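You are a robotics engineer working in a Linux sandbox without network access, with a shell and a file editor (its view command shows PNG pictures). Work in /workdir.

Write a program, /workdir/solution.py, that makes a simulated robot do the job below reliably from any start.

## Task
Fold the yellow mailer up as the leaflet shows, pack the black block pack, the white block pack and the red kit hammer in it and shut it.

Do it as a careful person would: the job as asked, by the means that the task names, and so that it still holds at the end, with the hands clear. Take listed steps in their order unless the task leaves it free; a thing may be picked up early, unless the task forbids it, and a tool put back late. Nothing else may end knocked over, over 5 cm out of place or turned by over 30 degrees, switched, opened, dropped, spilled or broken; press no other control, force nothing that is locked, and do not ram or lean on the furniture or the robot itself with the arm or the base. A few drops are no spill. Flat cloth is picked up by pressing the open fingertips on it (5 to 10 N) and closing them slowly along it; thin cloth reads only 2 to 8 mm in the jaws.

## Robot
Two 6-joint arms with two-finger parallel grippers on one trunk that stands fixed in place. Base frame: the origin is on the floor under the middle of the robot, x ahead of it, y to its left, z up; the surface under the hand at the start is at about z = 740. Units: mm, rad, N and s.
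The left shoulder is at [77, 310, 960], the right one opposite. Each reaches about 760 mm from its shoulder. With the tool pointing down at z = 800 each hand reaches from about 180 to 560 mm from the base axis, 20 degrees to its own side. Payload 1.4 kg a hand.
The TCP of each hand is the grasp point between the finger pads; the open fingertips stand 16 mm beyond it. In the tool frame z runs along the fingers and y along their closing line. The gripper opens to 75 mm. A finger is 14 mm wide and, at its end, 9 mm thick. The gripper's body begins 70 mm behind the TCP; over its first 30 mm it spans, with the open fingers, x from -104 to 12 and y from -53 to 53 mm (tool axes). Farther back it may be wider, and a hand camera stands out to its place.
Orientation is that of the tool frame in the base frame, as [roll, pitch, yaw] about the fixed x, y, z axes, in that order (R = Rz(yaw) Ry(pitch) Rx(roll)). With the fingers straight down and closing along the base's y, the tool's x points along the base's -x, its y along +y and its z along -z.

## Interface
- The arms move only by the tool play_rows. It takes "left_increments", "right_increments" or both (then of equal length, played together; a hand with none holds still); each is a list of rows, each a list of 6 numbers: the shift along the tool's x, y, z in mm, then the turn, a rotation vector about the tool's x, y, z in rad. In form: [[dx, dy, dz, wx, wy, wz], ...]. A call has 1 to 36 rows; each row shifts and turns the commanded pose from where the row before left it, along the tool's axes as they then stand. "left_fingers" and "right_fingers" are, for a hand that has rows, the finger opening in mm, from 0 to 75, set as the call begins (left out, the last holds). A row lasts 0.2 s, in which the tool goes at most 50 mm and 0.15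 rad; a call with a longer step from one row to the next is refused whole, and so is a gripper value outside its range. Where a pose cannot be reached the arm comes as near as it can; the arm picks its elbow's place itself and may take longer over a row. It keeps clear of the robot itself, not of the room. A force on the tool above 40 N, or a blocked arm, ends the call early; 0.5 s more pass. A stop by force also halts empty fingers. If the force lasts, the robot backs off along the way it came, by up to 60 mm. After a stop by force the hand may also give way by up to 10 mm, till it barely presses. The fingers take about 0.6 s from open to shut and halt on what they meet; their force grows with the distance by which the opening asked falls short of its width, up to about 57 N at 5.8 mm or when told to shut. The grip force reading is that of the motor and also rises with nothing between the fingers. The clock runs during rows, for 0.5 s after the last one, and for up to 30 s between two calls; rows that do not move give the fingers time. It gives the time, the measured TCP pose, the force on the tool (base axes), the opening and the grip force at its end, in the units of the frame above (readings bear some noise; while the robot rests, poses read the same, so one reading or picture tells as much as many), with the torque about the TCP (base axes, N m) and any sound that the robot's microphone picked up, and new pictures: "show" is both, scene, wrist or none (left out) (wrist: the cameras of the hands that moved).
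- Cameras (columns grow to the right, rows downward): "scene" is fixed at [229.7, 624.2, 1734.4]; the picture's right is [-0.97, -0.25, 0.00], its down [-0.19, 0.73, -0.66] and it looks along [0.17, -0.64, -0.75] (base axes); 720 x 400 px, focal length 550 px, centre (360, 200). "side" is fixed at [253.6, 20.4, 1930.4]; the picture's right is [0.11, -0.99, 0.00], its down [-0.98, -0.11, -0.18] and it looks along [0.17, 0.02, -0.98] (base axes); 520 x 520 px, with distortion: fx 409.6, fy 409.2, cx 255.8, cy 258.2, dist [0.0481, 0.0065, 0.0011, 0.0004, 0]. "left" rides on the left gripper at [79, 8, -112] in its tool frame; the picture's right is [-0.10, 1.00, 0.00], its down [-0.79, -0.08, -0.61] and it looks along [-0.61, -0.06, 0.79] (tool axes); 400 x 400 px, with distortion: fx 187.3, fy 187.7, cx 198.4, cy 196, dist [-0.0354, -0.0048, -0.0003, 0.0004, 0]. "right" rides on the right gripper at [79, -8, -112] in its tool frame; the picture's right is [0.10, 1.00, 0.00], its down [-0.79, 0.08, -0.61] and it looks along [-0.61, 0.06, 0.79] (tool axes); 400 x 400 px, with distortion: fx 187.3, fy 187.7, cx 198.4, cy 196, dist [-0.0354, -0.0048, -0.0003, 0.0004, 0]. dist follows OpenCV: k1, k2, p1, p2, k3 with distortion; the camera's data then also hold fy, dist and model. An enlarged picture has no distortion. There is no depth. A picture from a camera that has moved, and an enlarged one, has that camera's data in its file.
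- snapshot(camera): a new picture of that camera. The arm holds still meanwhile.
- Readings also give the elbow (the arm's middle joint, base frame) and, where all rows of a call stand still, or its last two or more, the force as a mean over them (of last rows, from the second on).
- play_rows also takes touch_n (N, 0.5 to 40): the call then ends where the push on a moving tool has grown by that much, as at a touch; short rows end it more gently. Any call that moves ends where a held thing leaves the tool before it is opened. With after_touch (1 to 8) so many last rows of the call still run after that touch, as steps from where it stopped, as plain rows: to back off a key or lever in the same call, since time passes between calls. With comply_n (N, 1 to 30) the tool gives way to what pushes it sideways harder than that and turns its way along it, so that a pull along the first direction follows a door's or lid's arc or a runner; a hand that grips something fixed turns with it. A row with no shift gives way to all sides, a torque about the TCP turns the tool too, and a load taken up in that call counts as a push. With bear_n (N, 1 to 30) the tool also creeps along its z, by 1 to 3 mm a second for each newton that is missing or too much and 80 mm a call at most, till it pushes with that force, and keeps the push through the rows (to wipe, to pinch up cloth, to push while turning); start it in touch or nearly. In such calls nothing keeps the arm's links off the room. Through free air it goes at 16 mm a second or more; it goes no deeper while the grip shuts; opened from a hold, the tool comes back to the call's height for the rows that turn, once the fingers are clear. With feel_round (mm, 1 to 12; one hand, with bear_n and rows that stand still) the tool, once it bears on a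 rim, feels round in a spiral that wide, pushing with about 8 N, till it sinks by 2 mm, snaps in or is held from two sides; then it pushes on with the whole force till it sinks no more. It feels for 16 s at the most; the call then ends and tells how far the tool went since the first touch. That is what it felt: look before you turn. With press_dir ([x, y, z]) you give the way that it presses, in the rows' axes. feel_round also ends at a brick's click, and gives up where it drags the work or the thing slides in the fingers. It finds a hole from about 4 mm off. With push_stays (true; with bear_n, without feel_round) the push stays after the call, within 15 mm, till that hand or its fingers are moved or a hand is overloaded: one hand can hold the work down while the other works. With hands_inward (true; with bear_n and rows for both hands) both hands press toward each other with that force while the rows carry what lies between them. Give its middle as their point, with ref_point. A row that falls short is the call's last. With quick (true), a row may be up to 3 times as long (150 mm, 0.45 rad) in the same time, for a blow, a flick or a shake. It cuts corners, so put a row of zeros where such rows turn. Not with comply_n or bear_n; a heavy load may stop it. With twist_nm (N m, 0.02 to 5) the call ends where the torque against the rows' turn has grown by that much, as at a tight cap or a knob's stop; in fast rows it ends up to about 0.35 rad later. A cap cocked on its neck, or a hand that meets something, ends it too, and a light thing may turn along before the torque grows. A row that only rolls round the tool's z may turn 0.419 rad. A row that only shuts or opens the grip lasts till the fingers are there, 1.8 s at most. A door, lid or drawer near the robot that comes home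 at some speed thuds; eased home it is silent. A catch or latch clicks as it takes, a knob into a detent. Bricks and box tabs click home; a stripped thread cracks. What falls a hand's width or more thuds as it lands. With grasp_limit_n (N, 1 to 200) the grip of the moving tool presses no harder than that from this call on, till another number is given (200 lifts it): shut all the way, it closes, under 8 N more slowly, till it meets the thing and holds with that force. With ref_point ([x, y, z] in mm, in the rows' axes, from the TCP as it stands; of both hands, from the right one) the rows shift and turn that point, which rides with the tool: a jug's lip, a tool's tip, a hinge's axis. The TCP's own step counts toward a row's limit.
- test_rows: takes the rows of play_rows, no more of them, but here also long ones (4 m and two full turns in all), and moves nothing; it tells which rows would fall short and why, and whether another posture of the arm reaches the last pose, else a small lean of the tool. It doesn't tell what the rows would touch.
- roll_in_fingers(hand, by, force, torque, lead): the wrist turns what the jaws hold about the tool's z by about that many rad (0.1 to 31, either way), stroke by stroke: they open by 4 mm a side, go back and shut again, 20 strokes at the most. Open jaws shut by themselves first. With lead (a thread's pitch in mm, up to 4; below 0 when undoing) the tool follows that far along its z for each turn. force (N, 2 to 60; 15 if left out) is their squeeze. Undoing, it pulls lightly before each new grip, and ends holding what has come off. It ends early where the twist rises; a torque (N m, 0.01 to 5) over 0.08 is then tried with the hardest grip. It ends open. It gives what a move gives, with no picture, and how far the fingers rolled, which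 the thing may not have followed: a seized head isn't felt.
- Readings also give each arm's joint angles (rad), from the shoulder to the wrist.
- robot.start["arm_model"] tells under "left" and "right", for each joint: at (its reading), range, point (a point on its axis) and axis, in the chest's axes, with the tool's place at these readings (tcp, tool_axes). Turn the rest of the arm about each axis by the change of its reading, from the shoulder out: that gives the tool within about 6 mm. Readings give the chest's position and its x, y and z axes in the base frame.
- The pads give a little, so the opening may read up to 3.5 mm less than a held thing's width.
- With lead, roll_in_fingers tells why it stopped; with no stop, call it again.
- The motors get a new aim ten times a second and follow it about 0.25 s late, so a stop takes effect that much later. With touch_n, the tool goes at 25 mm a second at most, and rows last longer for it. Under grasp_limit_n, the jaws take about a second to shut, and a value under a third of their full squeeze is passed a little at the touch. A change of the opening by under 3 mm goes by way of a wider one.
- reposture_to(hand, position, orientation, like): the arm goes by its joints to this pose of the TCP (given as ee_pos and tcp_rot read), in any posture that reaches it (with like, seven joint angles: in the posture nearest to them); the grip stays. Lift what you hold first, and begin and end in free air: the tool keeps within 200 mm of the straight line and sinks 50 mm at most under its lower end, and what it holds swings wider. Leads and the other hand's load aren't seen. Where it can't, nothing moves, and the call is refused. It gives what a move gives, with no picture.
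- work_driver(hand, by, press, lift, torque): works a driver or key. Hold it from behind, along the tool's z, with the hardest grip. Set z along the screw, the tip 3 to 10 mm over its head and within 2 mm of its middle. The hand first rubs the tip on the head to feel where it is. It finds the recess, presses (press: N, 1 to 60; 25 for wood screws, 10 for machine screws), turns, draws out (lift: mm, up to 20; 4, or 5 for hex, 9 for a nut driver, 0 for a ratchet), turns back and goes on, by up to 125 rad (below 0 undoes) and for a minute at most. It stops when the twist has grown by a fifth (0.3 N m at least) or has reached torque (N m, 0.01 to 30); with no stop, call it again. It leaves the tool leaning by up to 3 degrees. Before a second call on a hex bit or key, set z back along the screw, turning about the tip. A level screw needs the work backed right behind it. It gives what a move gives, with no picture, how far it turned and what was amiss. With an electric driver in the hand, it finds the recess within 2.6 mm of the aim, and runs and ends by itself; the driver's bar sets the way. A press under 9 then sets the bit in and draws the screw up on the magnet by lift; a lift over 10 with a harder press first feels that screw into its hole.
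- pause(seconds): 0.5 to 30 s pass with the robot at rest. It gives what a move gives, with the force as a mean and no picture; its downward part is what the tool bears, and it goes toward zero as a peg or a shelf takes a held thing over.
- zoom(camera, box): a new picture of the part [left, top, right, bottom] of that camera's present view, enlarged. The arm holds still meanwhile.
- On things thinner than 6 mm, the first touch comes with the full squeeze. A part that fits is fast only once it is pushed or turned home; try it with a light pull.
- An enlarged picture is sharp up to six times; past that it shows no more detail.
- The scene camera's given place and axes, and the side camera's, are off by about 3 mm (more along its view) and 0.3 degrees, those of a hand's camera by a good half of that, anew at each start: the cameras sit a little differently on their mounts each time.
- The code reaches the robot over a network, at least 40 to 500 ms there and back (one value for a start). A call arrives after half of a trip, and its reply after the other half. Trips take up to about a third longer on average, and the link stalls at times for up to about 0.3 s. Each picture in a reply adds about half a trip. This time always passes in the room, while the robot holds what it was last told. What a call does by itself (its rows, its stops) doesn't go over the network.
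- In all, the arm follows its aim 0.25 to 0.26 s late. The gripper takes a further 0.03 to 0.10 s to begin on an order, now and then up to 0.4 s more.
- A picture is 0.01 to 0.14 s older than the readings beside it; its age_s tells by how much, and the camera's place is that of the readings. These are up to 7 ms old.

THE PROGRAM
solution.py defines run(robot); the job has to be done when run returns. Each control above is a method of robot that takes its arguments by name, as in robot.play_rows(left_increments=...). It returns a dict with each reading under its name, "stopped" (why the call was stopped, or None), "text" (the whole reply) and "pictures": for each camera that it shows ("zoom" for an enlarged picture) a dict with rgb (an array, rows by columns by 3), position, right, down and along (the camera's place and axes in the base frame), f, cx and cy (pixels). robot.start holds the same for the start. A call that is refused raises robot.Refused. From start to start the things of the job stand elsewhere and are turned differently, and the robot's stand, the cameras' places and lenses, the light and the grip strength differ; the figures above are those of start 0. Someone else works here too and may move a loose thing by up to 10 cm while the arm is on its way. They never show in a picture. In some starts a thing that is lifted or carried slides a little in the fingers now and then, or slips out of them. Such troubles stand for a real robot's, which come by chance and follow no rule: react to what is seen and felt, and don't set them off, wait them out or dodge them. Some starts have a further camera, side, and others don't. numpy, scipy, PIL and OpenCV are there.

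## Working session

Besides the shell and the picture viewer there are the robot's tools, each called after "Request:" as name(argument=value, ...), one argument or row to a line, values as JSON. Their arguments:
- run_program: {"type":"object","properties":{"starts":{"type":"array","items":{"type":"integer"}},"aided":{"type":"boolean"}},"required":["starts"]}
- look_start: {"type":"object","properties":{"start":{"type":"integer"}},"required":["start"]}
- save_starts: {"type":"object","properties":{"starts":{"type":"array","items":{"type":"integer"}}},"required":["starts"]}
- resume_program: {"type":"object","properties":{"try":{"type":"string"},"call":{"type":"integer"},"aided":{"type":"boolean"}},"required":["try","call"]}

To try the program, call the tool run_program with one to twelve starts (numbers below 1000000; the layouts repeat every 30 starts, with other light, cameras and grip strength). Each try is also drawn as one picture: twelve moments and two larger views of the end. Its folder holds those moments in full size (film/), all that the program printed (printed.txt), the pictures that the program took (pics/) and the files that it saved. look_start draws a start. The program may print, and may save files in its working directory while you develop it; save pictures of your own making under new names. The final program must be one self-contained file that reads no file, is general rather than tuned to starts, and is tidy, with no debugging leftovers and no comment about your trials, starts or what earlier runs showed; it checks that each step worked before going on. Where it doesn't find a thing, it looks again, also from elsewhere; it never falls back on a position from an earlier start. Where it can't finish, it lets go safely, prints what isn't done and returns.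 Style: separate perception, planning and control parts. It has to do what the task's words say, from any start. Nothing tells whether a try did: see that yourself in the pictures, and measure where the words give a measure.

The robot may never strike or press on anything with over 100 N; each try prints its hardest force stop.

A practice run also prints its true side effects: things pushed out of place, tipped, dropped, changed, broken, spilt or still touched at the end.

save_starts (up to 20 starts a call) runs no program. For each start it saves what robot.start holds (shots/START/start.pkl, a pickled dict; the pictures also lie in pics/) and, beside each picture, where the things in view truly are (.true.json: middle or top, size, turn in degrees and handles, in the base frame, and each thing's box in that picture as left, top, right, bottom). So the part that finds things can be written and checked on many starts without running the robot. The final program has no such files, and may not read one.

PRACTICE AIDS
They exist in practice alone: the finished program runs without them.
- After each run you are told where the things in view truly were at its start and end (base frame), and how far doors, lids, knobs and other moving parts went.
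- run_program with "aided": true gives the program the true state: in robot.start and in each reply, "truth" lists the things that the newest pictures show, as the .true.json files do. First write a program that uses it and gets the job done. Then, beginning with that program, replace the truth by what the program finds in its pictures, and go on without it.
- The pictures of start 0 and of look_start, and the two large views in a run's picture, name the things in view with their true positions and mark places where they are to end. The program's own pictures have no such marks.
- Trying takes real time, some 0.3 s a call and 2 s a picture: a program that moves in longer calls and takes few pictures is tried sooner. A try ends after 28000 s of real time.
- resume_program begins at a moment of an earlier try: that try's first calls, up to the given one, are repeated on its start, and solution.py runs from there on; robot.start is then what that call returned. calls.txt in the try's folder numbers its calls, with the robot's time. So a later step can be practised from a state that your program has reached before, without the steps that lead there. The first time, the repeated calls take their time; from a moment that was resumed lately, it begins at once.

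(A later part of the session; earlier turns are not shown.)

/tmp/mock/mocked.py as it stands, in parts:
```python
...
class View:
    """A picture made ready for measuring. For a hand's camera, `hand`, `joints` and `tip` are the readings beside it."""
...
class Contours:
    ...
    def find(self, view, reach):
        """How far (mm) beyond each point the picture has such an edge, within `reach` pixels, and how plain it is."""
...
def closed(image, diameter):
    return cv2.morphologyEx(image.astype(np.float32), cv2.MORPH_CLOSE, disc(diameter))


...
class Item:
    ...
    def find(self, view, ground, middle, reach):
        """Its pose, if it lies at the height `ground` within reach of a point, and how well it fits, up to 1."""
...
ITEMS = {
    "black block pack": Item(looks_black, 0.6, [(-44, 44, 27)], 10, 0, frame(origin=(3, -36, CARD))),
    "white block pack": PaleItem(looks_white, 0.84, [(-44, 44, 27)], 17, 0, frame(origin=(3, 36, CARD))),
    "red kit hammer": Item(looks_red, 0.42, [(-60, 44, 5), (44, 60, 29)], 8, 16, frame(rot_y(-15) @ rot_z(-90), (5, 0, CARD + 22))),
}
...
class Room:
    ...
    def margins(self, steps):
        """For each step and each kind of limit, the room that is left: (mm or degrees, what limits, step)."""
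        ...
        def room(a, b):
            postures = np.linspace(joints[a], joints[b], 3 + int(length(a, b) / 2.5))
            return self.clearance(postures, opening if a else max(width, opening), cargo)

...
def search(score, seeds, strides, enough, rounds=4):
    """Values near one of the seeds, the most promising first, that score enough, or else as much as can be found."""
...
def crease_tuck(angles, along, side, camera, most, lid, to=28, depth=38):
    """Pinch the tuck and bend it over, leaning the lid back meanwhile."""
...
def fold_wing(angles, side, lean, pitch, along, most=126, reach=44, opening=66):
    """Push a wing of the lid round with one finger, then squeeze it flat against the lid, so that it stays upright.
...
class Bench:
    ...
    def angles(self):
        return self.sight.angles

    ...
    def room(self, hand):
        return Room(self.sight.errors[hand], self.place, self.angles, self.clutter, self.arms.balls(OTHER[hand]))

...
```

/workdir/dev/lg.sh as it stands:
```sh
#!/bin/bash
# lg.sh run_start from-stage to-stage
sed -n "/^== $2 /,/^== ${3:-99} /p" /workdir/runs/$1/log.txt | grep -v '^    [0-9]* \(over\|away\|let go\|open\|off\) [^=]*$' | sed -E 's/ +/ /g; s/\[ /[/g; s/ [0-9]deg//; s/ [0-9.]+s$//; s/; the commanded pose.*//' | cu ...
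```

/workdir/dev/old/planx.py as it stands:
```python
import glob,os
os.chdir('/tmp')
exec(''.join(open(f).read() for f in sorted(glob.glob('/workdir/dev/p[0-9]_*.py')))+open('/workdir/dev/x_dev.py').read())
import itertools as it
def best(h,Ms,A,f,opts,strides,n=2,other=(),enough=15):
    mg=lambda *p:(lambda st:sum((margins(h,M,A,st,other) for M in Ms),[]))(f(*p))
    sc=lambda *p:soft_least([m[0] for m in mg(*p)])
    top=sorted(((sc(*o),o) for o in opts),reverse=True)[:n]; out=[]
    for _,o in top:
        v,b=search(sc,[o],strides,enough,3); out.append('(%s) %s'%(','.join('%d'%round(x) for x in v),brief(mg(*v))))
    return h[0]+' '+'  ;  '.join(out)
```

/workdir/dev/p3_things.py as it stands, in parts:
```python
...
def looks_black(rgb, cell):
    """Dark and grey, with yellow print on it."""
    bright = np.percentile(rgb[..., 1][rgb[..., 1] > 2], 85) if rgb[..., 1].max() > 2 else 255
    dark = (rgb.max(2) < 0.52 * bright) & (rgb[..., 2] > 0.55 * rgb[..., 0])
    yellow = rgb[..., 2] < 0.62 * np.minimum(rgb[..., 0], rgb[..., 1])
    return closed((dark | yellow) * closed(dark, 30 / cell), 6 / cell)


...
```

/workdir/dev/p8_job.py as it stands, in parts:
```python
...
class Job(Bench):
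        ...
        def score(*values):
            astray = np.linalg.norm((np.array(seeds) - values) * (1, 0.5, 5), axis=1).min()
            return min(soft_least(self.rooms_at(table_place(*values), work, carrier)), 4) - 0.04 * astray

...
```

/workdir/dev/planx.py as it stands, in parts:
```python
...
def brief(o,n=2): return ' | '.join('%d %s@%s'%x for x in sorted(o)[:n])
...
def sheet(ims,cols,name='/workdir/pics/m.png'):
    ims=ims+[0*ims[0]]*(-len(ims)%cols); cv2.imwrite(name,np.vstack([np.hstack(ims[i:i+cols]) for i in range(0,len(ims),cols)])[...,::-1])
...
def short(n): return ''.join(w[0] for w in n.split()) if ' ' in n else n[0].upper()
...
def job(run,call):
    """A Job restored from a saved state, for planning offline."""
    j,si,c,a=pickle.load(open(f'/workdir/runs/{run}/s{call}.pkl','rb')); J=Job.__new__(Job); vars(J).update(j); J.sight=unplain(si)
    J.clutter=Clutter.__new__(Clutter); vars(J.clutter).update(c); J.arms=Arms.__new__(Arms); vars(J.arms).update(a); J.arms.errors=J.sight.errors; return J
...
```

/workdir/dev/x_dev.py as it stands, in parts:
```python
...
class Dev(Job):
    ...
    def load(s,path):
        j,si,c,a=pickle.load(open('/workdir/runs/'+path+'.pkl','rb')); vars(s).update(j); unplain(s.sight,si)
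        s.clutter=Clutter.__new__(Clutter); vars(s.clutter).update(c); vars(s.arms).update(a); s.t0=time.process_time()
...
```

```bash
cd /workdir/dev; ./lg.sh 091_start14 12 | head -90; ./lg.sh 091_start3 8 | head -50
```

```text
== 12 shutting the lid call 481 t1244 cpu169
 482 tip r [-68 -57 50] err [0 0 1] w 2.3 
 MOVED 483 black block pack [414.0, -116.0, 751.0] [404.0, -122.0, 751.0]
 MOVED 483 white block pack [414.0, -42.0, 751.0] [405.0, -48.0, 751.0]
 MOVED 483 red kit hammer [414.0, -81.0, 768.0] [405.0, -87.0, 768.0]
 483 carry r [-79 -60 50] err [1 1 1] w 2.3 M(-9,-4,-1.4)
 484 level r [-67 -58 49] err [1 -1 0] w 2.3 M(1,-1,-1.0)
491 t1268 look l (397,-95,-0.4) 0.82 d(-0,-1,0.4)
 plan l [104 43 -110 160 30 -80] 9 front@away | 10 tuck@fold
 plan r [-82 47 -80] 11 lid@away | 11 lid@enter
 494 lower l [26 2 226] err [5 2 -2] w 0.2 L=7 T=61
 495 lower l [-8 2 207] err [4 2 -2] w 0.2 B=91 L=12 T=70
 496 lower l [-43 2 180] err [0 2 -3] w 0.2 L=29
 497 lower l [-68 2 144] err [-3 2 -6] w 0.2 L=46
 498 lower l [-68 2 144] err [-3 2 -6] w 0.2 
 501 press r [43 -3 105] err [-1 -3 -5] w 0.1 
 502 fold l [-68 4 130] err [-4 4 -10] w 0.2 L=50 T=78
 502 fold r [39 -3 103] err [-3 -3 -6] w 0.1 
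 503 fold l [-59 8 121] err [3 8 -7] w 0.2 L=53 T=84 M(9,2,-3.4)
 503 fold r [41 -2 106] err [0 -2 -2] w 0.1 
 504 fold l [-49 10 114] err [7 10 -5] w 0.2 T=92 M(15,3,-4.4)
 504 fold r [42 -1 104] err [2 -1 -3] w 0.1 
 505 fold l [-48 9 114] err [6 9 -3] w 0.2 T=96
 505 fold r [42 -1 104] err [2 -1 -2] w 0.1 
 506 fold l [-48 9 114] err [6 9 -3] w 0.2 
 506 fold r [42 -1 105] err [2 -1 -2] w 0.1 
 507 enter l [-51 10 99] err [10 10 1] w 0.2 L=62 T=99
 507 enter r [39 -1 100] err [5 -1 -2] w 0.1 
 508 enter l [-54 10 86] err [10 10 8] w 0.2 L=68 T=96
 508 enter r [36 -2 93] err [6 -2 -2] w 0.1 
 509 enter l [-54 10 86] err [10 10 8] w 0.2 
 509 enter r [37 -2 94] err [7 -2 -2] w 0.1 
 510 away l [-110 12 130] err [1 1 -7] w 0.2 L=84 T=56 M(14,0,-4.4)
 511 off r [31 -2 151] err [1 -2 -5] w 0.1 L=49 M(8,2,-4.4)
 MOVED 513 white block pack [405.0, -48.0, 751.0] [416.0, -46.0, 751.0]
 MOVED 513 red kit hammer [405.0, -87.0, 768.0] [413.0, -86.0, 768.0]
516 t1317 look l (407,-93,-4.4) 0.81 d(1,0,0.3) B=92[91] L=48[49] T=55[55]
 plan l [104 43 -110 160 30 -80] 9 front@away | 10 tuck@fold
 plan r [-82 47 -80] 11 lid@away | 11 lid@enter
 519 lower l [-83 4 128] err [-4 4 -6] w 0.0 L=57
 520 lower l [-70 -2 136] err [-1 -2 -3] w 0.0 L=53 T=60 M(5,-2,0.7)
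 521 lower l [-65 -2 143] err [-2 -2 -4] w 0.0 L=51
 522 lower l [-65 -2 143] err [-2 -2 -4] w 0.0 
 525 press r [44 -4 105] err [0 -4 -5] w 0.1 T=58
 526 fold l [-65 7 123] err [-3 7 -14] w 0.0 L=60 T=61
 526 fold r [35 -4 102] err [-7 -4 -7] w 0.1 
 527 fold l [-49 11 120] err [11 11 -5] w 0.0 L=63 M(18,-1,-3.3)
 527 fold r [38 -2 104] err [-3 -2 -3] w 0.1 
 528 fold l [-33 9 122] err [22 9 5] w 0.0 L=70 T=56 M(11,-3,-5.3)
 528 fold r [20 -5 99] err [-20 -5 -8] w 0.1 
 529 fold l [-31 8 123] err [23 8 6] w 0.0 
 529 fold r [19 -5 98] err [-21 -5 -8] w 0.1 
 530 enter l [-25 3 117] err [36 3 19] w 0.0 L=78 M(4,-3,-6.3)
 530 enter r [11 -5 91] err [-24 -5 -11] w 0.1 
 531 enter l [-25 1 106] err [39 1 28] w 0.0 L=86
 531 enter r [9 -6 84] err [-21 -6 -12] w 0.1 
531 TROUBLE the left hand is held back
 MOVED 540 black block pack [404.0, -122.0, 751.0] [410.0, -128.0, 751.0]
545 t1373 look l (410,-97,-10.2) 0.82 d(1,-0,0.5) L=53[54]
 plan l [104 43 -110 160 30 -80] 9 front@away | 10 tuck@lower
 plan r [-82 47 -80] 11 lid@away | 11 lid@enter
 547 over l [-78 0 158] err [2 0 0] w 0.0 L=54 M(-1,0,-0.5)
 548 lower l [-87 2 115] err [-4 2 -7] w 0.0 L=62 T=58
 549 lower l [-75 -1 123] err [-1 -1 -6] w 0.0 L=59 M(5,-1,0.5)
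 550 lower l [-65 -2 141] err [-2 -2 -6] w 0.0 L=53
 551 lower l [-65 -2 141] err [-2 -2 -6] w 0.0 
 554 press r [42 -4 101] err [-2 -4 -9] w 0.1 L=58 T=56
 555 fold l [-63 9 122] err [-1 9 -15] w 0.0 L=62 T=59
 555 fold r [34 -4 101] err [-9 -4 -7] w 0.1 
 556 fold l [-49 12 119] err [11 12 -6] w 0.0 L=64 M(18,-0,-3.5)
 556 fold r [36 -2 104] err [-5 -2 -4] w 0.1 
 557 fold l [-27 5 130] err [28 5 13] w 0.0 L=70 T=56 M(4,-3,-3.5)
 557 fold r [15 -4 98] err [-25 -4 -9] w 0.1 
 558 fold l [-27 5 130] err [28 5 13] w 0.0 
 558 fold r [14 -4 99] err [-25 -4 -8] w 0.1 
 559 enter l [-25 1 122] err [36 1 24] w 0.0 L=79 M(1,-3,-4.5)
 559 enter r [8 -5 90] err [-26 -5 -12] w 0.1 
 560 enter l [-23 -1 109] err [41 -1 32] 10deg w 0.0 L=86
 560 enter r [7 -6 84] err [-23 -6 -12] w 0.1 
560 TROUBLE the left hand is held back
 MOVED 569 white block pack [416.0, -46.0, 751.0] [427.0, -52.0, 751.0]
 MOVED 569 red kit hammer [413.0, -86.0, 768.0] [418.0, -94.0, 768.0]
574 t1428 look l (409,-102,-14.3) 0.76 d(1,-0,0.5)
 plan l [104 43 -110 160 30 -80] 8 front@away | 9 tuck@lower
 plan r [-82 47 -80] 11 lid@away | 11 lid@enter
 576 over l [-81 0 155] err [1 0 -1] w 0.0 L=55 M(-1,0,-0.5)
 577 lower l [-89 3 111] err [-4 3 -7] w 0.0 L=64
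 578 lower l [-76 -1 122] err [-1 -1 -6] w 0.0 L=59 T=58 M(5,-0,0.5)
 579 lower l [-62 -1 142] err [2 -1 -5] w 0.0 L=55 T=56
 580 lower l [-61 -1 142] err [2 -1 -4] w 0.0 
== 8 packing the black block pack call 293 t803 cpu121
 place (380,-90,-18.0) slide 45
 294 tip l [-70 56 50] err [3 -1 1] w 2.4 M(-2,-1,0.9)
 295 carry l [-100 122 49] err [4 -1 1] w 2.4 M(-41,55,-7.1)
 296 level l [-72 57 48] err [1 0 0] w 2.4 M(-4,-2,-0.5)
304 t832 look l (378,-92,-18.5) 0.75 d(2,-1,0.1)
 MOVED 306 black two-by-four brick [274.0, 412.0, 746.0] [370.0, 379.0, 746.0]
 find black (350,152,112.0) z748 fit 0.94 true (358,154,756,-68)
 plan l [] 5 right inner@open | 9 right inner@down
 MOVED 309 black two-by-four brick [370.0, 379.0, 746.0] [274.0, 412.0, 746.0]
 find black (348,160,112.0) z748 fit 0.74 true (358,154,756,-68)
 310 down l [-107 224 10] err [-5 3 -3] w 74.9 
 311 close l [-108 224 9] err [-6 3 -4] w 53.2 
 312 lift l [-107 224 68] err [-5 4 -5] w 53.2 
 315 down l [-1 -32 5] err [-7 4 -3] w 53.2 
 MOVED 318 black block pack [358.0, 154.0, 756.0] [378.0, -122.0, 751.0]
321 t864 look l (378,-91,-18.4) 0.81 d(2,1,0.2) rt=84[80]
 find black (367,-119,152.0) z743 fit 0.36 true (378,-122,751,-19)
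 find black (377,-122,152.0) z748 fit 0.31 true (378,-122,751,-19)
 find black (279,-190,22.0) z748 fit 0.27 true (378,-122,751,-19)
 find black (455,-200,20.0) z748 fit 0.25 true (378,-122,751,-19)
 find black (382,212,39.0) z748 fit 0.27 true (378,-122,751,-19)
 find black (642,164,59.0) z748 fit 0.27 true (378,-122,751,-19)
 find black (380,382,85.0) z748 fit 0.26 true (378,-122,751,-19)
 find black (644,347,59.0) z748 fit 0.27 true (378,-122,751,-19)
 find black (461,508,31.0) z748 fit 0.26 true (378,-122,751,-19)
 find black (419,456,130.0) z748 fit 0.26 true (378,-122,751,-19)
341 TROUBLE the black block pack is not to be found
350 t916 look l (378,-92,-18.6) 0.75 d(2,-1,0.1) rt=84[80]
 find black (369,-120,152.0) z743 fit 0.35 true (378,-122,751,-19)
 find black (380,-144,62.0) z748 fit 0.30 true (378,-122,751,-19)
 find black (279,-195,62.0) z748 fit 0.27 true (378,-122,751,-19)
 find black (458,-202,15.0) z748 fit 0.26 true (378,-122,751,-19)
 find black (381,212,40.0) z748 fit 0.26 true (378,-122,751,-19)
 find black (644,163,60.0) z748 fit 0.27 true (378,-122,751,-19)
 find black (384,385,44.0) z748 fit 0.26 true (378,-122,751,-19)
 find black (644,350,59.0) z748 fit 0.27 true (378,-122,751,-19)
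 find black (465,506,29.0) z748 fit 0.25 true (378,-122,751,-19)
 find black (416,448,175.0) z748 fit 0.27 true (378,-122,751,-19)
370 TROUBLE the black block pack is not to be found
379 t964 look l (377,-92,-18.6) 0.76 d(1,-1,0.0) rt=84[80]
 find black (368,-122,157.0) z743 fit 0.37 true (378,-122,751,-19)
 find black (372,-120,152.0) z748 fit 0.37 true (378,-122,751,-19)
 find black (280,-188,22.0) z748 fit 0.26 true (378,-122,751,-19)
 find black (456,-200,15.0) z748 fit 0.26 true (378,-122,751,-19)
 find black (384,212,38.0) z748 fit 0.27 true (378,-122,751,-19)
 find black (644,164,59.0) z748 fit 0.27 true (378,-122,751,-19)
 find black (386,382,47.0) z748 fit 0.28 true (378,-122,751,-19)
 find black (646,346,59.0) z748 fit 0.27 true (378,-122,751,-19)
 find black (462,509,72.0) z748 fit 0.27 true (378,-122,751,-19)
```

```bash
cd /workdir/dev; cat > /tmp/a.py <<'E'
exec(open('/workdir/dev/planx.py').read())
ims=[]
fs=sorted(glob.glob('/workdir/runs/091_start*/find*.pkl'))
for f in fs:
    raw,cam,n,ground,middle,reach,t=pickle.load(open(f,'rb'))
    if reach==80:
        v=View(*raw); v.camera=cam
        pose,fit=ITEMS[n].find(v,ground,middle,reach)
        print(f.split('/')[-2],f.split('/')[-1],n[:5],'%.2f'%fit,t and np.round(pose[:2,3]-t['centre'][:2]))
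        if 'start3/' in f and len(ims)<1 or (n[0]=='b' and 'start3/' not in f and len(ims)<3): 
            ims.append(v.picture['rgb'])
        if 'start3/' in f and f.endswith('323b.pkl'): ims.append(v.picture['rgb'])
sheet(ims[:4],4)
E
python3 /tmp/a.py; ls /workdir/runs/091_start3/find*b.pkl | head -5; ls /workdir/runs/091_start10 | grep -v pkl
```

```text
091_start10 find358b.pkl black 0.75 [-19.   8.]
091_start10 find397w.pkl white 0.97 [-10.   5.]
091_start10 find416r.pkl red k 0.86 [-6.  9.]
091_start11 find351b.pkl black 0.83 [ 3. -7.]
091_start11 find370w.pkl white 0.97 [ 7. -6.]
091_start11 find389r.pkl red k 0.88 [ 7. -4.]
091_start12 find342b.pkl black 0.80 [2. 5.]
091_start12 find378w.pkl white 0.97 [2. 4.]
091_start12 find397r.pkl red k 0.89 [5. 9.]
091_start14 find380b.pkl black 0.75 [-9. -6.]
091_start14 find399w.pkl white 0.96 [-7. -4.]
091_start14 find418r.pkl red k 0.78 [-5. -2.]
091_start15 find332b.pkl black 0.83 [-3. -9.]
091_start15 find351w.pkl white 0.97 [-0. -7.]
091_start15 find382r.pkl red k 0.82 [ 3. -2.]
091_start18 find332b.pkl black 0.73 [-12.   6.]
091_start18 find351w.pkl white 0.94 [-8.  3.]
091_start18 find370r.pkl red k 0.81 [-5.  7.]
091_start19 find403b.pkl black 0.76 [-12.   5.]
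091_start19 find422w.pkl white 0.97 [-3.  1.]
091_start19 find441r.pkl red k 0.79 [-1.  2.]
091_start3 find323b.pkl black 0.36 [-11.   3.]
091_start3 find352b.pkl black 0.35 [-9.  2.]
091_start3 find381b.pkl black 0.37 [-10.  -0.]
091_start3 find410b.pkl black 0.28 [-9.  2.]
091_start3 find439b.pkl black 0.29 [-10.  -2.]
091_start3 find468b.pkl black 0.30 [-8.  4.]
/workdir/runs/091_start3/find306b.pkl
/workdir/runs/091_start3/find309b.pkl
/workdir/runs/091_start3/find323b.pkl
/workdir/runs/091_start3/find325b.pkl
/workdir/runs/091_start3/find327b.pkl
calls.txt
film
film.png
log.txt
pics
printed.txt
solution.py
```

View /workdir/pics/m.png

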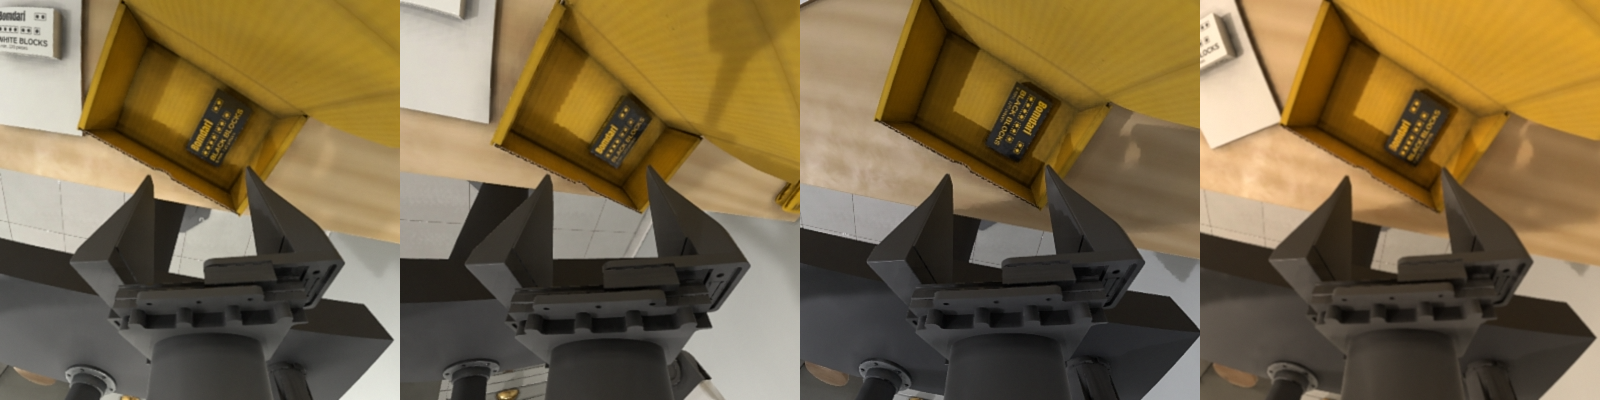

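View /workdir/runs/091_start10/film.png

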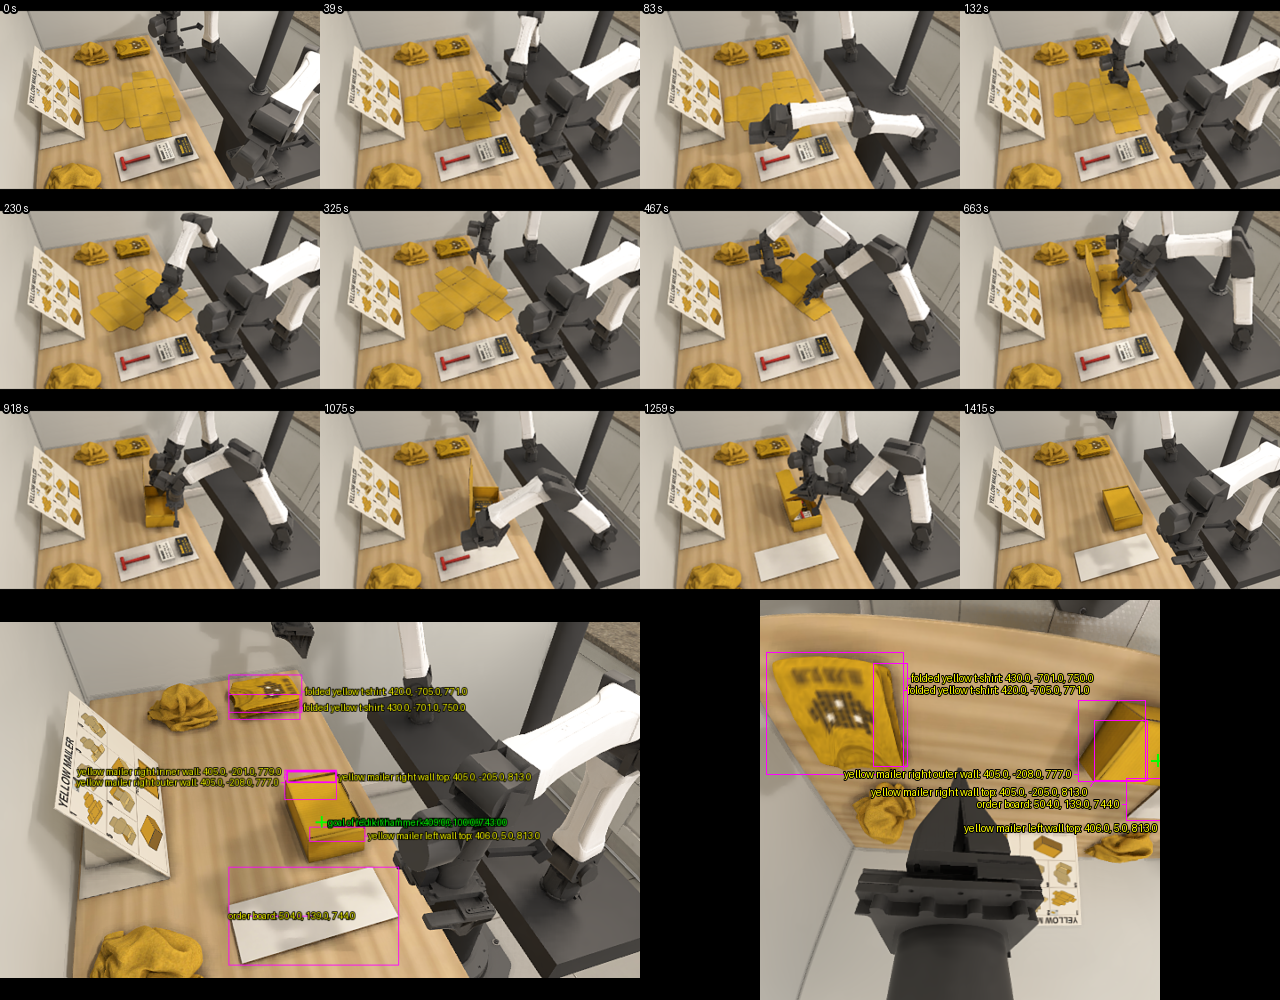

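```bash
cd /workdir/dev; cat > /tmp/a.py <<'E'
exec(open('/workdir/dev/planx.py').read())
fs=sorted(glob.glob('/workdir/runs/091_start*/find*b.pkl'))
def mk(th):
    def f(rgb,cell):
        bright = np.percentile(rgb[..., 1][rgb[..., 1] > 2], 85) if rgb[..., 1].max() > 2 else 255
        dark = (rgb.max(2) < 0.52 * bright) & (rgb[..., 2] > th * rgb[..., 0])
        yellow = rgb[..., 2] < 0.62 * np.minimum(rgb[..., 0], rgb[..., 1])
        return closed((dark | yellow) * closed(dark, 30 / cell), 6 / cell)
    return f
it=ITEMS['black block pack']
D=[]
for f in fs:
    raw,cam,n,ground,middle,reach,t=pickle.load(open(f,'rb'))
    if 'start3/' in f and int(f.split('find')[1][:-5])>360 and reach!=80: continue
    v=View(*raw); v.camera=cam; D.append((f,v,ground,middle,reach,t))
for th in (.55,.45,.4,.35,.3):
    it.looks=mk(th); box=[];board=[];neg=[]
    for f,v,ground,middle,reach,t in D:
        pose,fit=it.find(v,ground,middle,reach)
        ok=t and np.linalg.norm(pose[:2,3]-t['centre'][:2])<30
        (neg if not ok else box if t['centre'][2]<753 else board).append(fit)
    print(th,'box',np.round(np.sort(box)*100).astype(int),'\n  board',np.round(np.sort(board)[:8]*100).astype(int),'neg',np.round(np.sort(neg)[-6:]*100).astype(int))
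E
python3 /tmp/a.py
```

```text
0.55 box [28 29 30 30 31 35 36 37 73 75 75 76 80 83 83] 
  board [28 54 64 65 65 73 74 75] neg [26 27 27 27 27 27]
0.45 box [68 69 78 80 80 81 81 81 82 82 82 83 86 88 88 89 90] 
  board [28 64 65 65 73 73 75 77] neg [26 26 27 27 27 30]
0.4 box [74 75 83 84 85 85 85 86 86 86 87 88 91 91 92 92 95] 
  board [28 64 65 65 73 73 75 77] neg [26 26 27 27 27 30]
0.35 box [87 87 87 87 88 89 90 90 90 90 91 92 93 93 93 94 95] 
  board [28 64 65 65 73 73 75 77] neg [26 26 27 27 27 30]
0.3 box [49 54 87 88 90 90 90 91 92 92 92 92 92 92 93 94 94 94 95] 
  board [28 64 65 65 73 73 75 77] neg [26 26 26 27 27 30]
```

```bash
cd /workdir/dev; for s in 10 11 12 15 18 19; do echo "-- $s"; ./lg.sh 091_start$s 12 | grep -v 'plan\|MOVED\|tip\|level\|carry\|lower' | awk '/fold|enter/{ if ($3=="l" || /=/) print; next } {print}' | cut -c1-110; done
```

```text
-- 10
== 12 shutting the lid call 479 t1268 cpu192
489 t1290 look l (397,-93,-0.3) 0.83 d(2,1,-0.5) lt=84[81] rt=84[80]
 499 press r [42 -2 107] err [-2 -2 -3] w 0.0 
 500 fold l [-66 3 133] err [-2 3 -7] w 0.1 L=46 T=85
 501 fold l [-58 3 128] err [4 3 -1] w 0.1 T=100
 502 fold l [-46 3 125] err [11 3 6] w 0.1 T=121
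 503 fold l [-41 2 125] err [13 2 8] w 0.1 T=128
 504 fold l [-41 3 125] err [14 3 8] w 0.1 
 505 enter l [-43 2 112] err [18 2 14] w 0.1 L=53 T=139
 506 enter l [-50 2 97] err [14 2 19] w 0.1 L=60 T=135
 507 enter l [-50 2 97] err [14 2 19] w 0.1 
 508 away l [-108 11 135] err [3 0 -2] w 0.1 L=72 T=103
 509 off r [28 -2 154] err [-2 -2 -2] w 0.0 L=41 T=77 M(-5,0,0.5)
514 t1335 look l (394,-91,-0.2) 0.84 d(2,2,-0.4) B=91[91] L=42[41] T=75[77] lt=84[81] rt=84[80]
 522 press r [43 -1 109] err [0 -1 -1] w 0.0 
 523 fold l [-58 1 123] err [2 1 -2] w 0.1 L=51 T=95
 524 fold l [-50 1 115] err [5 1 -2] w 0.1 T=115
 525 fold l [-50 1 116] err [5 1 -1] w 0.1 
 526 enter l [-53 0 101] err [8 0 3] w 0.1 L=61 T=120
 527 enter l [-55 1 84] err [9 1 7] w 0.1 L=69 T=124
 528 enter l [-55 1 84] err [9 1 7] w 0.1 
 529 away l [-109 9 134] err [2 -1 -2] w 0.1 L=80 T=99
535 t1378 look l (399,-95,0.5) 0.90 d(2,0,-0.7) L=78[80] T=108[99] rt=84[80]
 539 shut l [-49 10 68] err [1 10 -3] w 0.0 L=91 T=89
544 t1410 look l (398,-94,0.4) 0.77 d(1,2,-0.8) L=89[91] T=86[89] rt=84[80]
== end call 544 t1410 cpu204
-- 11
== 12 shutting the lid call 452 t1305 cpu186
462 t1329 look l (400,-99,-1.1) 0.84 d(3,0,-0.1)
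 472 press r [44 -2 104] err [1 -2 -5] w 0.1 
 473 fold l [-64 6 133] err [-1 6 -6] w 0.0 T=86
 474 fold l [-55 5 128] err [7 5 -1] w 0.0 T=103
 475 fold l [-43 4 126] err [13 4 6] w 0.0 T=122
 476 fold l [-39 5 126] err [16 5 9] w 0.0 T=129
 477 fold l [-39 5 126] err [16 5 9] w 0.0 
 478 enter l [-40 4 112] err [20 4 14] w 0.0 L=52 T=140
 479 enter l [-47 4 98] err [17 4 21] w 0.0 L=59 T=137
 480 enter l [-47 4 98] err [17 4 21] w 0.0 
 481 away l [-109 14 132] err [2 3 -5] w 0.0 L=68 T=105
 482 off r [32 -1 153] err [2 -1 -3] w 0.1 L=39 T=79 M(-9,0,-0.9)
487 t1379 look l (395,-96,-2.1) 0.84 d(3,2,-0.1) B=91[91] L=39[38] T=77[79]
 495 press r [45 0 106] err [1 0 -3] w 0.1 
 496 fold l [-56 4 126] err [6 4 -2] w 0.0 L=50 T=93
 497 fold l [-50 3 118] err [6 3 -2] w 0.0 L=52 T=110
 498 fold l [-47 3 116] err [8 3 -1] w 0.0 T=117
 499 fold l [-47 3 116] err [8 3 -1] w 0.0 
 500 enter l [-50 3 102] err [10 3 4] w 0.0 L=60 T=121
 501 enter l [-52 4 85] err [12 4 8] w 0.0 L=68 T=125
 502 enter l [-52 4 85] err [12 4 8] w 0.0 
 503 away l [-108 14 131] err [3 3 -5] w 0.0 L=78 T=100
509 t1428 look l (401,-100,-0.9) 0.90 d(3,1,0.1) L=75[76] T=104[101]
 513 shut l [-45 12 68] err [4 12 -3] w 0.0 L=91 T=89
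518 t1462 look l (401,-101,-0.8) 0.80 d(3,1,0.2) L=88[90] T=87[89]
== end call 518 t1462 cpu198
-- 12
== 12 shutting the lid call 460 t1245 cpu139
 465 away r [-69 -84 92] err [-2 0 -3] w 50.4 T=50
470 t1264 look l (398,-94,-0.2) 0.86 d(1,-2,0.8) lt=84[81]
 480 press r [43 -1 104] err [-1 -1 -5] w 0.1 
 481 fold l [-66 4 132] err [-2 4 -8] w 0.0 L=48 T=80
 482 fold l [-58 4 126] err [3 4 -3] w 0.0 T=94
 483 fold l [-46 4 124] err [11 4 4] w 0.0 T=110 M(3,3,-0.8)
 484 fold l [-42 4 122] err [12 4 5] w 0.0 T=116
 485 fold l [-42 4 122] err [12 4 5] w 0.0 
 486 enter l [-43 4 109] err [18 4 12] w 0.0 L=54 T=126
 487 enter l [-45 4 92] err [19 4 14] w 0.0 L=63 T=132
 488 enter l [-45 4 92] err [18 4 15] w 0.0 
 489 away l [-108 11 133] err [2 0 -4] w 0.0 L=79 T=99
495 t1314 look l (401,-92,-1.0) 0.90 d(0,1,0.1) B=93[91] L=78[79] T=110[99] lt=84[81]
 499 shut l [-46 8 68] err [3 8 -4] w 0.0 L=91 T=89
504 t1348 look l (399,-92,-0.6) 0.76 d(-1,0,0.4) L=89[91] T=86[89] lt=84[81]
== end call 504 t1348 cpu147
-- 15
== 12 shutting the lid call 445 t1183 cpu138
455 t1201 look l (396,-93,0.5) 0.79 d(1,-1,0.3) rt=84[81]
 465 press r [42 0 105] err [-2 0 -5] w 0.0 
 466 fold l [-65 2 134] err [-1 2 -6] w 0.0 L=47 T=83
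 467 fold l [-57 2 128] err [5 2 -1] w 0.0 T=99
 468 fold l [-45 2 125] err [11 2 5] w 0.0 T=116
 469 fold l [-42 2 124] err [12 2 7] w 0.0 T=122
 470 fold l [-42 2 124] err [12 2 7] w 0.0 
 471 enter l [-42 2 111] err [18 2 13] w 0.0 L=52 T=132
 472 enter l [-45 1 98] err [18 1 20] w 0.0 L=60 T=136
 473 enter l [-46 2 97] err [18 2 20] w 0.0 
 474 away l [-109 11 132] err [2 0 -4] w 0.0 L=76 T=101
480 t1250 look l (397,-92,0.3) 0.89 d(0,1,0.1) B=93[91] L=73[75] T=106[102] rt=84[81]
 484 shut l [-48 8 68] err [1 8 -3] w 0.0 L=91 T=89
489 t1282 look l (397,-91,0.4) 0.78 d(1,1,0.2) L=88[91] T=86[89]
== end call 489 t1282 cpu146
-- 18
== 12 shutting the lid call 433 t1159 cpu150
443 t1177 look l (396,-94,0.0) 0.81 d(2,-0,-0.3) lt=84[81]
 453 press r [44 -3 104] err [0 -3 -5] w 0.0 
 454 fold l [-63 2 134] err [1 2 -6] w 0.0 L=47 T=83
 455 fold l [-56 2 127] err [5 2 -1] w 0.0 T=98
 456 fold l [-44 2 125] err [13 2 6] w 0.0 T=119
 457 fold l [-40 2 125] err [15 2 8] w 0.0 T=126
 458 fold l [-39 2 125] err [16 2 8] w 0.0 
 459 enter l [-41 1 114] err [20 1 16] w 0.0 L=52 T=135
 460 enter l [-47 1 95] err [17 1 17] w 0.0 L=62
 461 enter l [-48 2 95] err [16 2 18] w 0.0 
 462 away l [-106 8 135] err [5 -3 -1] w 0.0 L=75 T=102
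 463 off r [29 -2 150] err [-1 -2 -6] w 0.0 L=72
468 t1225 look l (397,-94,0.0) 0.90 d(2,0,-0.3) B=93[91] L=71[72] T=105[103] lt=84[81]
 472 shut l [-45 7 68] err [4 7 -4] w 0.1 L=91 T=89
477 t1259 look l (395,-93,0.1) 0.77 d(1,1,-0.3) L=89[91] T=86[89] lt=84[81]
== end call 477 t1259 cpu159
-- 19
== 12 shutting the lid call 504 t1436 cpu236
514 t1456 look l (395,-92,-0.3) 0.83 d(3,-1,-0.5)
 524 press r [40 -2 106] err [-3 -2 -4] w 0.2 
 525 fold l [-68 -2 132] err [-4 -2 -8] w 0.1 L=48 T=81
 526 fold l [-59 -2 125] err [2 -2 -3] w 0.1 T=98
 527 fold l [-47 -2 124] err [10 -2 5] w 0.1 T=115
 528 fold l [-42 -2 123] err [12 -2 6] w 0.1 L=46 T=123
 529 fold l [-42 -2 123] err [12 -2 6] w 0.1 
 530 enter l [-42 -3 110] err [18 -3 13] w 0.1 L=52 T=134
 531 enter l [-48 -3 95] err [16 -3 18] w 0.1 L=60
 532 enter l [-48 -3 95] err [16 -3 17] w 0.1 
 533 away l [-110 8 131] err [1 -3 -5] w 0.1 L=78 T=100
539 t1507 look l (395,-90,-1.0) 0.86 d(3,0,-0.2) B=93[91] L=76[77] T=94[100]
 543 shut l [-49 4 67] err [-1 4 -5] w 0.0 L=91 T=89
548 t1541 look l (394,-90,-0.8) 0.77 d(2,1,0.0) L=90[91] T=86[89]
== end call 548 t1541 cpu245
```

```bash
cd /workdir/dev; sed -i 's/(rgb\[..., 2\] > 0.55 \* rgb\[..., 0\])/(rgb[..., 2] > 0.36 * rgb[..., 0])/' p3_things.py; grep -n "0.36" p3_things.py; ./lg.sh 091_start14 11 12 | cut -c1-130; ./lg.sh 091_start10 11 12 | tail -12 | cut -c1-130; ls /workdir/runs/091_start14/s4*.pkl
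```

```text
37:    dark = (rgb.max(2) < 0.52 * bright) & (rgb[..., 2] > 0.36 * rgb[..., 0])
== 11 folding the lid's wings and tuck call 418 t1097 cpu153
 plan l [32] 10 front@swing | 10 front@close
 421 down l [-69 59 48] err [-1 1 0] w 36.0 
 422 close l [-68 58 48] err [0 0 0] w 2.4 M(2,1,0.0)
 423 swing l [-66 58 49] err [0 0 1] w 2.4 
 424 press l [-67 57 47] err [-1 -1 -1] w 2.4 
 place (424,-42,-7.0) slide 12 2 tuck@squeeze | 5 right wing@push
 425 tip l [-66 59 48] err [0 1 0] w 2.4 
 426 carry l [-44 103 48] err [2 -2 0] w 2.4 M(33,55,9.0)
 427 level l [-67 59 47] err [-1 1 -1] w 2.4 M(2,-1,-0.9)
431 t1122 look r (427,-46,-8.7) 0.79 d(-0,2,0.1) lt=84[81] rt=84[80]
 plan r [70. 5.] 5 right wing@push | 5 lid@squeeze
 434 push r [68 -75 134] err [-3 2 -5] w 66.0 L=-3 rw=127
 435 squeeze r [67 -77 137] err [0 0 -2] w 3.9 L=4 rw=172
 436 open r [69 -77 138] err [-2 -1 -1] w 65.5 L=-0 rw=122
 437 away r [70 -150 149] err [0 -1 0] w 65.5 rw=94
441 t1147 look r (428,-46,-8.7) 0.79 d(-0,1,0.1) rw=93[94] rt=84[81]
 plan r [32] 10 front@swing | 10 front@close
 447 down r [-67 -59 50] err [0 -1 2] w 35.5 
 448 close r [-67 -59 51] err [0 -1 2] w 2.3 
 449 swing r [-66 -58 51] err [0 0 3] w 2.3 
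 450 press r [-65 -59 49] err [0 -1 1] w 2.3 
 place (400,-90,0.0) slide 23 1 tuck@squeeze | 5 left wing@push
 451 tip r [-65 -58 50] err [0 0 2] w 2.3 
 452 carry r [-73 -113 50] err [4 2 2] w 2.3 M(-15,-46,7.9)
 453 level r [-66 -58 49] err [0 0 1] w 2.3 M(2,0,0.4)
 MOVED 454 black block pack [375.0, -117.0, 751.0] [414.0, -116.0, 751.0]
 MOVED 454 white block pack [399.0, -46.0, 751.0] [414.0, -42.0, 751.0]
 MOVED 454 red kit hammer [387.0, -84.0, 768.0] [414.0, -81.0, 768.0]
457 t1178 look l (406,-90,0.0) 0.75 d(-1,-1,-0.2) rt=84[81]
 plan l [70 0] 5 left wing@push | 5 lid@squeeze
 460 push l [70 76 133] err [-3 -1 -6] w 65.9 L=-2 lw=130
 461 squeeze l [66 77 134] err [-2 0 -5] w 4.6 L=2 lw=172
 462 open l [69 77 137] err [-4 1 -2] w 65.8 L=-1 lw=125
 463 away l [70 149 143] err [-3 0 -7] w 65.8 lw=93
467 t1203 look l (406,-90,-0.1) 0.77 d(-2,-1,0.7) L=-2[-1] lw=94[93]
 plan l [-36.] 4 tuck@squeeze | 9 left wing@swing
 470 down l [86 68 227] err [-1 3 -1] w 59.8 
 471 close l [76 68 224] err [-10 3 -4] w 2.2 B=85 T=26
 472 squeeze l [63 67 225] err [-2 2 -2] w 1.9 L=5 T=24
 474 swing l [69 70 205] err [2 5 -1] w 1.9 L=-3 T=85
 475 swing l [55 69 219] err [5 4 -1] w 1.9 L=4 T=52
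 476 let go l [52 69 214] err [1 4 -6] w 40.0 L=1 T=50
481 t1244 look l (406,-89,0.7) 0.83 d(0,-0,0.4) B=85[84] T=50
== 12 shutting the lid call 481 t1244 cpu169
 460 open l [66 77 139] err [-2 1 0] w 65.8 L=-0 lw=125
 461 away l [68 151 144] err [0 1 -4] w 65.8 lw=94
465 t1228 look l (400,-91,0.1) 0.81 d(0,-1,-0.1) lw=93[94] rt=84[80]
 plan l [-36.] 5 tuck@squeeze | 9 left wing@swing
 468 down l [85 67 229] err [0 2 1] w 59.9 
 469 close l [78 68 226] err [-7 3 -3] w 2.4 B=84 T=27
 470 squeeze l [64 66 227] err [0 1 0] w 2.4 L=6 T=24
 472 swing l [68 68 205] err [3 3 -1] w 2.4 L=-3 T=85
 473 swing l [54 67 219] err [6 2 -1] w 2.4 L=4 T=52
 474 let go l [52 67 219] err [4 2 -1] w 40.4 L=1 T=50
479 t1268 look l (402,-89,0.4) 0.82 d(1,0,-0.7) B=85[84] T=49 rt=84[80]
== 12 shutting the lid call 479 t1268 cpu192
/workdir/runs/091_start14/s416.pkl
/workdir/runs/091_start14/s418.pkl
/workdir/runs/091_start14/s431.pkl
/workdir/runs/091_start14/s441.pkl
/workdir/runs/091_start14/s457.pkl
/workdir/runs/091_start14/s467.pkl
/workdir/runs/091_start14/s481.pkl
/workdir/runs/091_start14/s491.pkl
```

```bash
cd /workdir/dev; cat > /tmp/a.py <<'E'
exec(open('/workdir/dev/planx.py').read())
J=job('091_start14',467); room=J.room('left')
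print({short(k):round(v) for k,v in J.angles.items()})
for most,lid in ((88,-10),(105,-10),(105,-20),(120,-20),(120,-35),(120,-45),(130,-35)):
    for along in (65,40):
        mk=lambda side,cam=1: crease_tuck(J.angles,along,side,cam,most,lid,28)
        for cam in (1,-1):
            v,b=search(lambda s: room.score(mk(s,cam)),[(-45,),(-30,),(-10,)],(6,),8)
            print(most,lid,along,cam,v,brief(room.margins(mk(v[0],cam)),3))
E
python3 /tmp/a.py
```

```text
{'F': 91, 'B': 89, 'L': -2, 'T': 0, 'lfe': 90, 'lbe': 90, 'lw': 94, 'lo': 90, 'lt': 84, 'li': 96, 'rfe': 90, 'rbe': 90, 'rw': 93, 'ro': 90, 'rt': 84, 'ri': 96}
88 -10 65 1 (np.float64(-37.5),) 5 tuck@squeeze | 9 left wing@swing | 9 tuck@close
88 -10 65 -1 (np.float64(-42.0),) 0 reach@squeeze | 0 reach@swing | 2 reach@close
88 -10 40 1 (np.float64(-39.75),) 4 tuck@squeeze | 9 tuck@close | 10 tuck@swing
88 -10 40 -1 (np.float64(-40.5),) -1 reach@squeeze | -1 reach@swing | 0 reach@close
105 -10 65 1 (np.float64(-27.75),) 0 left wing@swing | 1 reach@swing | 2 the other arm@swing
105 -10 65 -1 (np.float64(-36.75),) -4 left wing@swing | 0 reach@swing | 0 left wing@swing
105 -10 40 1 (np.float64(-41.25),) 2 reach@swing | 4 tuck@squeeze | 4 left wing@swing
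105 -10 40 -1 (np.float64(-51.0),) -6 left wing@swing | -5 left wing@swing | -2 reach@squeeze
105 -20 65 1 (np.float64(-26.25),) 1 left wing@swing | 3 tuck@squeeze | 4 the other arm@swing
105 -20 65 -1 (np.float64(-36.75),) -4 left wing@swing | 0 left wing@swing | 0 reach@squeeze
105 -20 40 1 (np.float64(-39.75),) 4 tuck@squeeze | 6 left wing@swing | 7 the other arm@swing
105 -20 40 -1 (np.float64(-21.0),) -4 reach@swing | -4 reach@squeeze | -4 left wing@swing
120 -20 65 1 (np.float64(-23.5),) -4 left wing@swing | -4 reach@swing | -2 the other arm@swing
120 -20 65 -1 (np.float64(-39.75),) -5 left wing@swing | -5 left wing@swing | -3 reach@swing
120 -20 40 1 (np.float64(-36.75),) -5 left wing@swing | -3 the other arm@swing | -3 the other arm@swing
120 -20 40 -1 (np.float64(-53.25),) -6 left wing@swing | -6 left wing@swing | -6 left wing@let go
120 -35 65 1 (np.float64(-20.25),) -1 left wing@swing | 0 the other arm@swing | 2 left wing@swing
120 -35 65 -1 (np.float64(-39.75),) -5 left wing@swing | -5 left wing@swing | 0 reach@squeeze
120 -35 40 1 (np.float64(-34.5),) -2 left wing@swing | -1 the other arm@swing | 1 the other arm@swing
120 -35 40 -1 (np.float64(-53.25),) -6 left wing@swing | -6 left wing@swing | -6 left wing@let go
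120 -45 65 1 (np.float64(-14.25),) 2 tuck@squeeze | 4 left wing@swing | 5 the other arm@let go
120 -45 65 -1 (np.float64(-39.75),) -5 left wing@swing | -5 left wing@swing | 0 reach@squeeze
120 -45 40 1 (np.float64(-29.5),) 2 tuck@squeeze | 4 left wing@swing | 4 the other arm@swing
120 -45 40 -1 (np.float64(-16.75),) -6 reach@swing | -5 reach@squeeze | -5 left wing@swing
130 -35 65 1 (np.float64(-20.5),) -5 the other arm@swing | -5 left wing@swing | -2 left wing@swing
130 -35 65 -1 (np.float64(-39.0),) -6 left wing@swing | -5 left wing@swing | -1 left wing@let go
130 -35 40 1 (np.float64(-34.5),) -6 left wing@swing | -5 the other arm@swing | -3 left wing@swing
130 -35 40 -1 (np.float64(-54.0),) -6 left wing@swing | -6 left wing@swing | -6 left wing@let go
```

```bash
cd /workdir/dev; cat > /tmp/a.py <<'E'
exec(open('/workdir/dev/planx.py').read())
J=job('091_start14',467); J.sight.angles['left wing']=0; room=J.room('left')
for most,lid in ((110,-20),(120,-20),(120,-30),(125,-35)):
    for along in (75,60):
        mk=lambda side,cam=1: crease_tuck(J.angles,along,side,cam,most,lid,28)
        for cam in (1,):
            v,b=search(lambda s: room.score(mk(s,cam)),[(-55,),(-45,),(-30,),(-10,)],(6,),8)
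            print(most,lid,along,cam,v,brief(room.margins(mk(v[0],cam)),3))
for T,L in ((0,0),(72,0),(72,-12)):
    J.sight.angles.update(tuck=T,lid=L); room=J.room('left')
    mk=lambda a,b: fold_wing(J.angles,'left',a,b,65)
    v,b=search(lambda *s: room.score(mk(*s)),[(70,0),(59,2)],(8,10),8); print(T,L,v,brief(room.margins(mk(*v)),3))
E
python3 /tmp/a.py
```

```text
110 -20 75 1 (np.float64(-27.0),) 5 tuck@squeeze | 10 tuck@close | 10 tuck@swing
110 -20 60 1 (np.float64(-41.25),) 4 tuck@squeeze | 9 tuck@close | 9 reach@swing
120 -20 75 1 (np.float64(-79.0),) 3 reach@swing | 6 tuck@squeeze | 6 reach@swing
120 -20 60 1 (np.float64(-79.0),) 5 tuck@squeeze | 5 reach@swing | 7 left wing@swing
120 -30 75 1 (np.float64(-27.0),) 5 tuck@squeeze | 10 tuck@close | 10 tuck@swing
120 -30 60 1 (np.float64(-41.25),) 4 tuck@squeeze | 9 tuck@close | 10 tuck@swing
125 -35 75 1 (np.float64(-27.0),) 5 tuck@squeeze | 10 tuck@close | 10 tuck@swing
125 -35 60 1 (np.float64(-41.25),) 4 tuck@squeeze | 9 tuck@close | 10 tuck@swing
0 0 (np.float64(77.0), np.float64(0.0)) 6 left wing@push | 7 lid@squeeze | 11 left wing@open
72 0 (np.float64(77.0), np.float64(0.0)) 6 left wing@push | 7 lid@squeeze | 11 left wing@open
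72 -12 (np.float64(77.0), np.float64(-11.25)) 6 left wing@push | 10 left wing@open | 10 reach@over
```

```bash
cd /workdir/dev; grep -h "TEXT" ../runs/091_start*/log.txt | sed -E 's/TEXT [0-9]+ //; s/[0-9]+(\.[0-9]+)?/N/g' | sort | uniq -c | sort -rn | head -20; grep -h -m1 -B8 -A12 "left the tool" ../runs/091_start5/log.txt | cut -c1-200; python3 - <<'E'
import pickle,glob
print(open('/workdir/runs/091_start5/calls.txt').read().split('\n')[270][:200])
E
```

```text
     16    heard: click, click
      2    stopped in row N (left hand): the held thing left the tool; the commanded pose is now the measured one
    269 level r [-72 -56  51] err [ 0 -2  3] 0deg w 2.5 lo=15 lt=7 li=7 ro=1 M(-3,1,0.3)
    270 roll l [ -7 182 105] err [ 1  1 -5] 0deg w 0.0 lo=53
    271 roll l [ -7 180 108] err [ 1 -1 -3] 0deg w 74.9 lo=72
    272 roll l [ -8 129 112] err [ 0  0 -1] 1deg w 74.5 lbe=90 lo=90 lt=12 li=11
    273 roll l [ -9 102  90] err [-1  2 -3] 1deg w 74.5 lt=43 li=14
    274 roll l [-10  88  61] err [-2  0 -2] 0deg w 74.9 B=89 lt=79
    275 roll l [-16  94  28] err [ -8  -7 -12] 2deg w 75.0 lt=100 li=29
    276 roll l [-16  93  24] err [ -8  -7 -10] 2deg w 50.2 li=43
   TEXT 277 stopped in row 1 (left hand): the held thing left the tool; the commanded pose is now the measured one
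    277 roll l [-17  96  22] err [-1  0  0] 0deg w 30.2 lfe=90 li=60
277 TROUBLE stopped in row 1 (left hand): the held thing left the tool; the commanded pose is now the measured one
   REALIGN 283 left
292 t810 look l (406,-250,-9.4) 0.73  d(1,-1,-0.1) B=89[89] lo=50[51] lt=48[56] li=38[31] rfe=82[81]
  plan r [32] 10 front@swing | 10 front@close 0.0s
   REALIGN 295 right
    296 over r [-68 -78  80] err [ 1 -1  2] 1deg w 36.2 
    297 down r [-67 -59  50] err [ 1 -1  2] 0deg w 36.2 lbe=86
    298 close r [-68 -59  49] err [ 0 -1  0] 0deg w 2.3  M(0,2,0.1)
    299 swing r [-68 -59  49] err [ 0 -1  0] 0deg w 2.3 
    300 press r [-69 -59  48] err [-1 -1  0] 0deg w 2.3 
  place (400,-247,-10.0) slide 15 2 clutter@over | 5 left front ear@squeeze 2.2s
271 772.3 s play_rows
```

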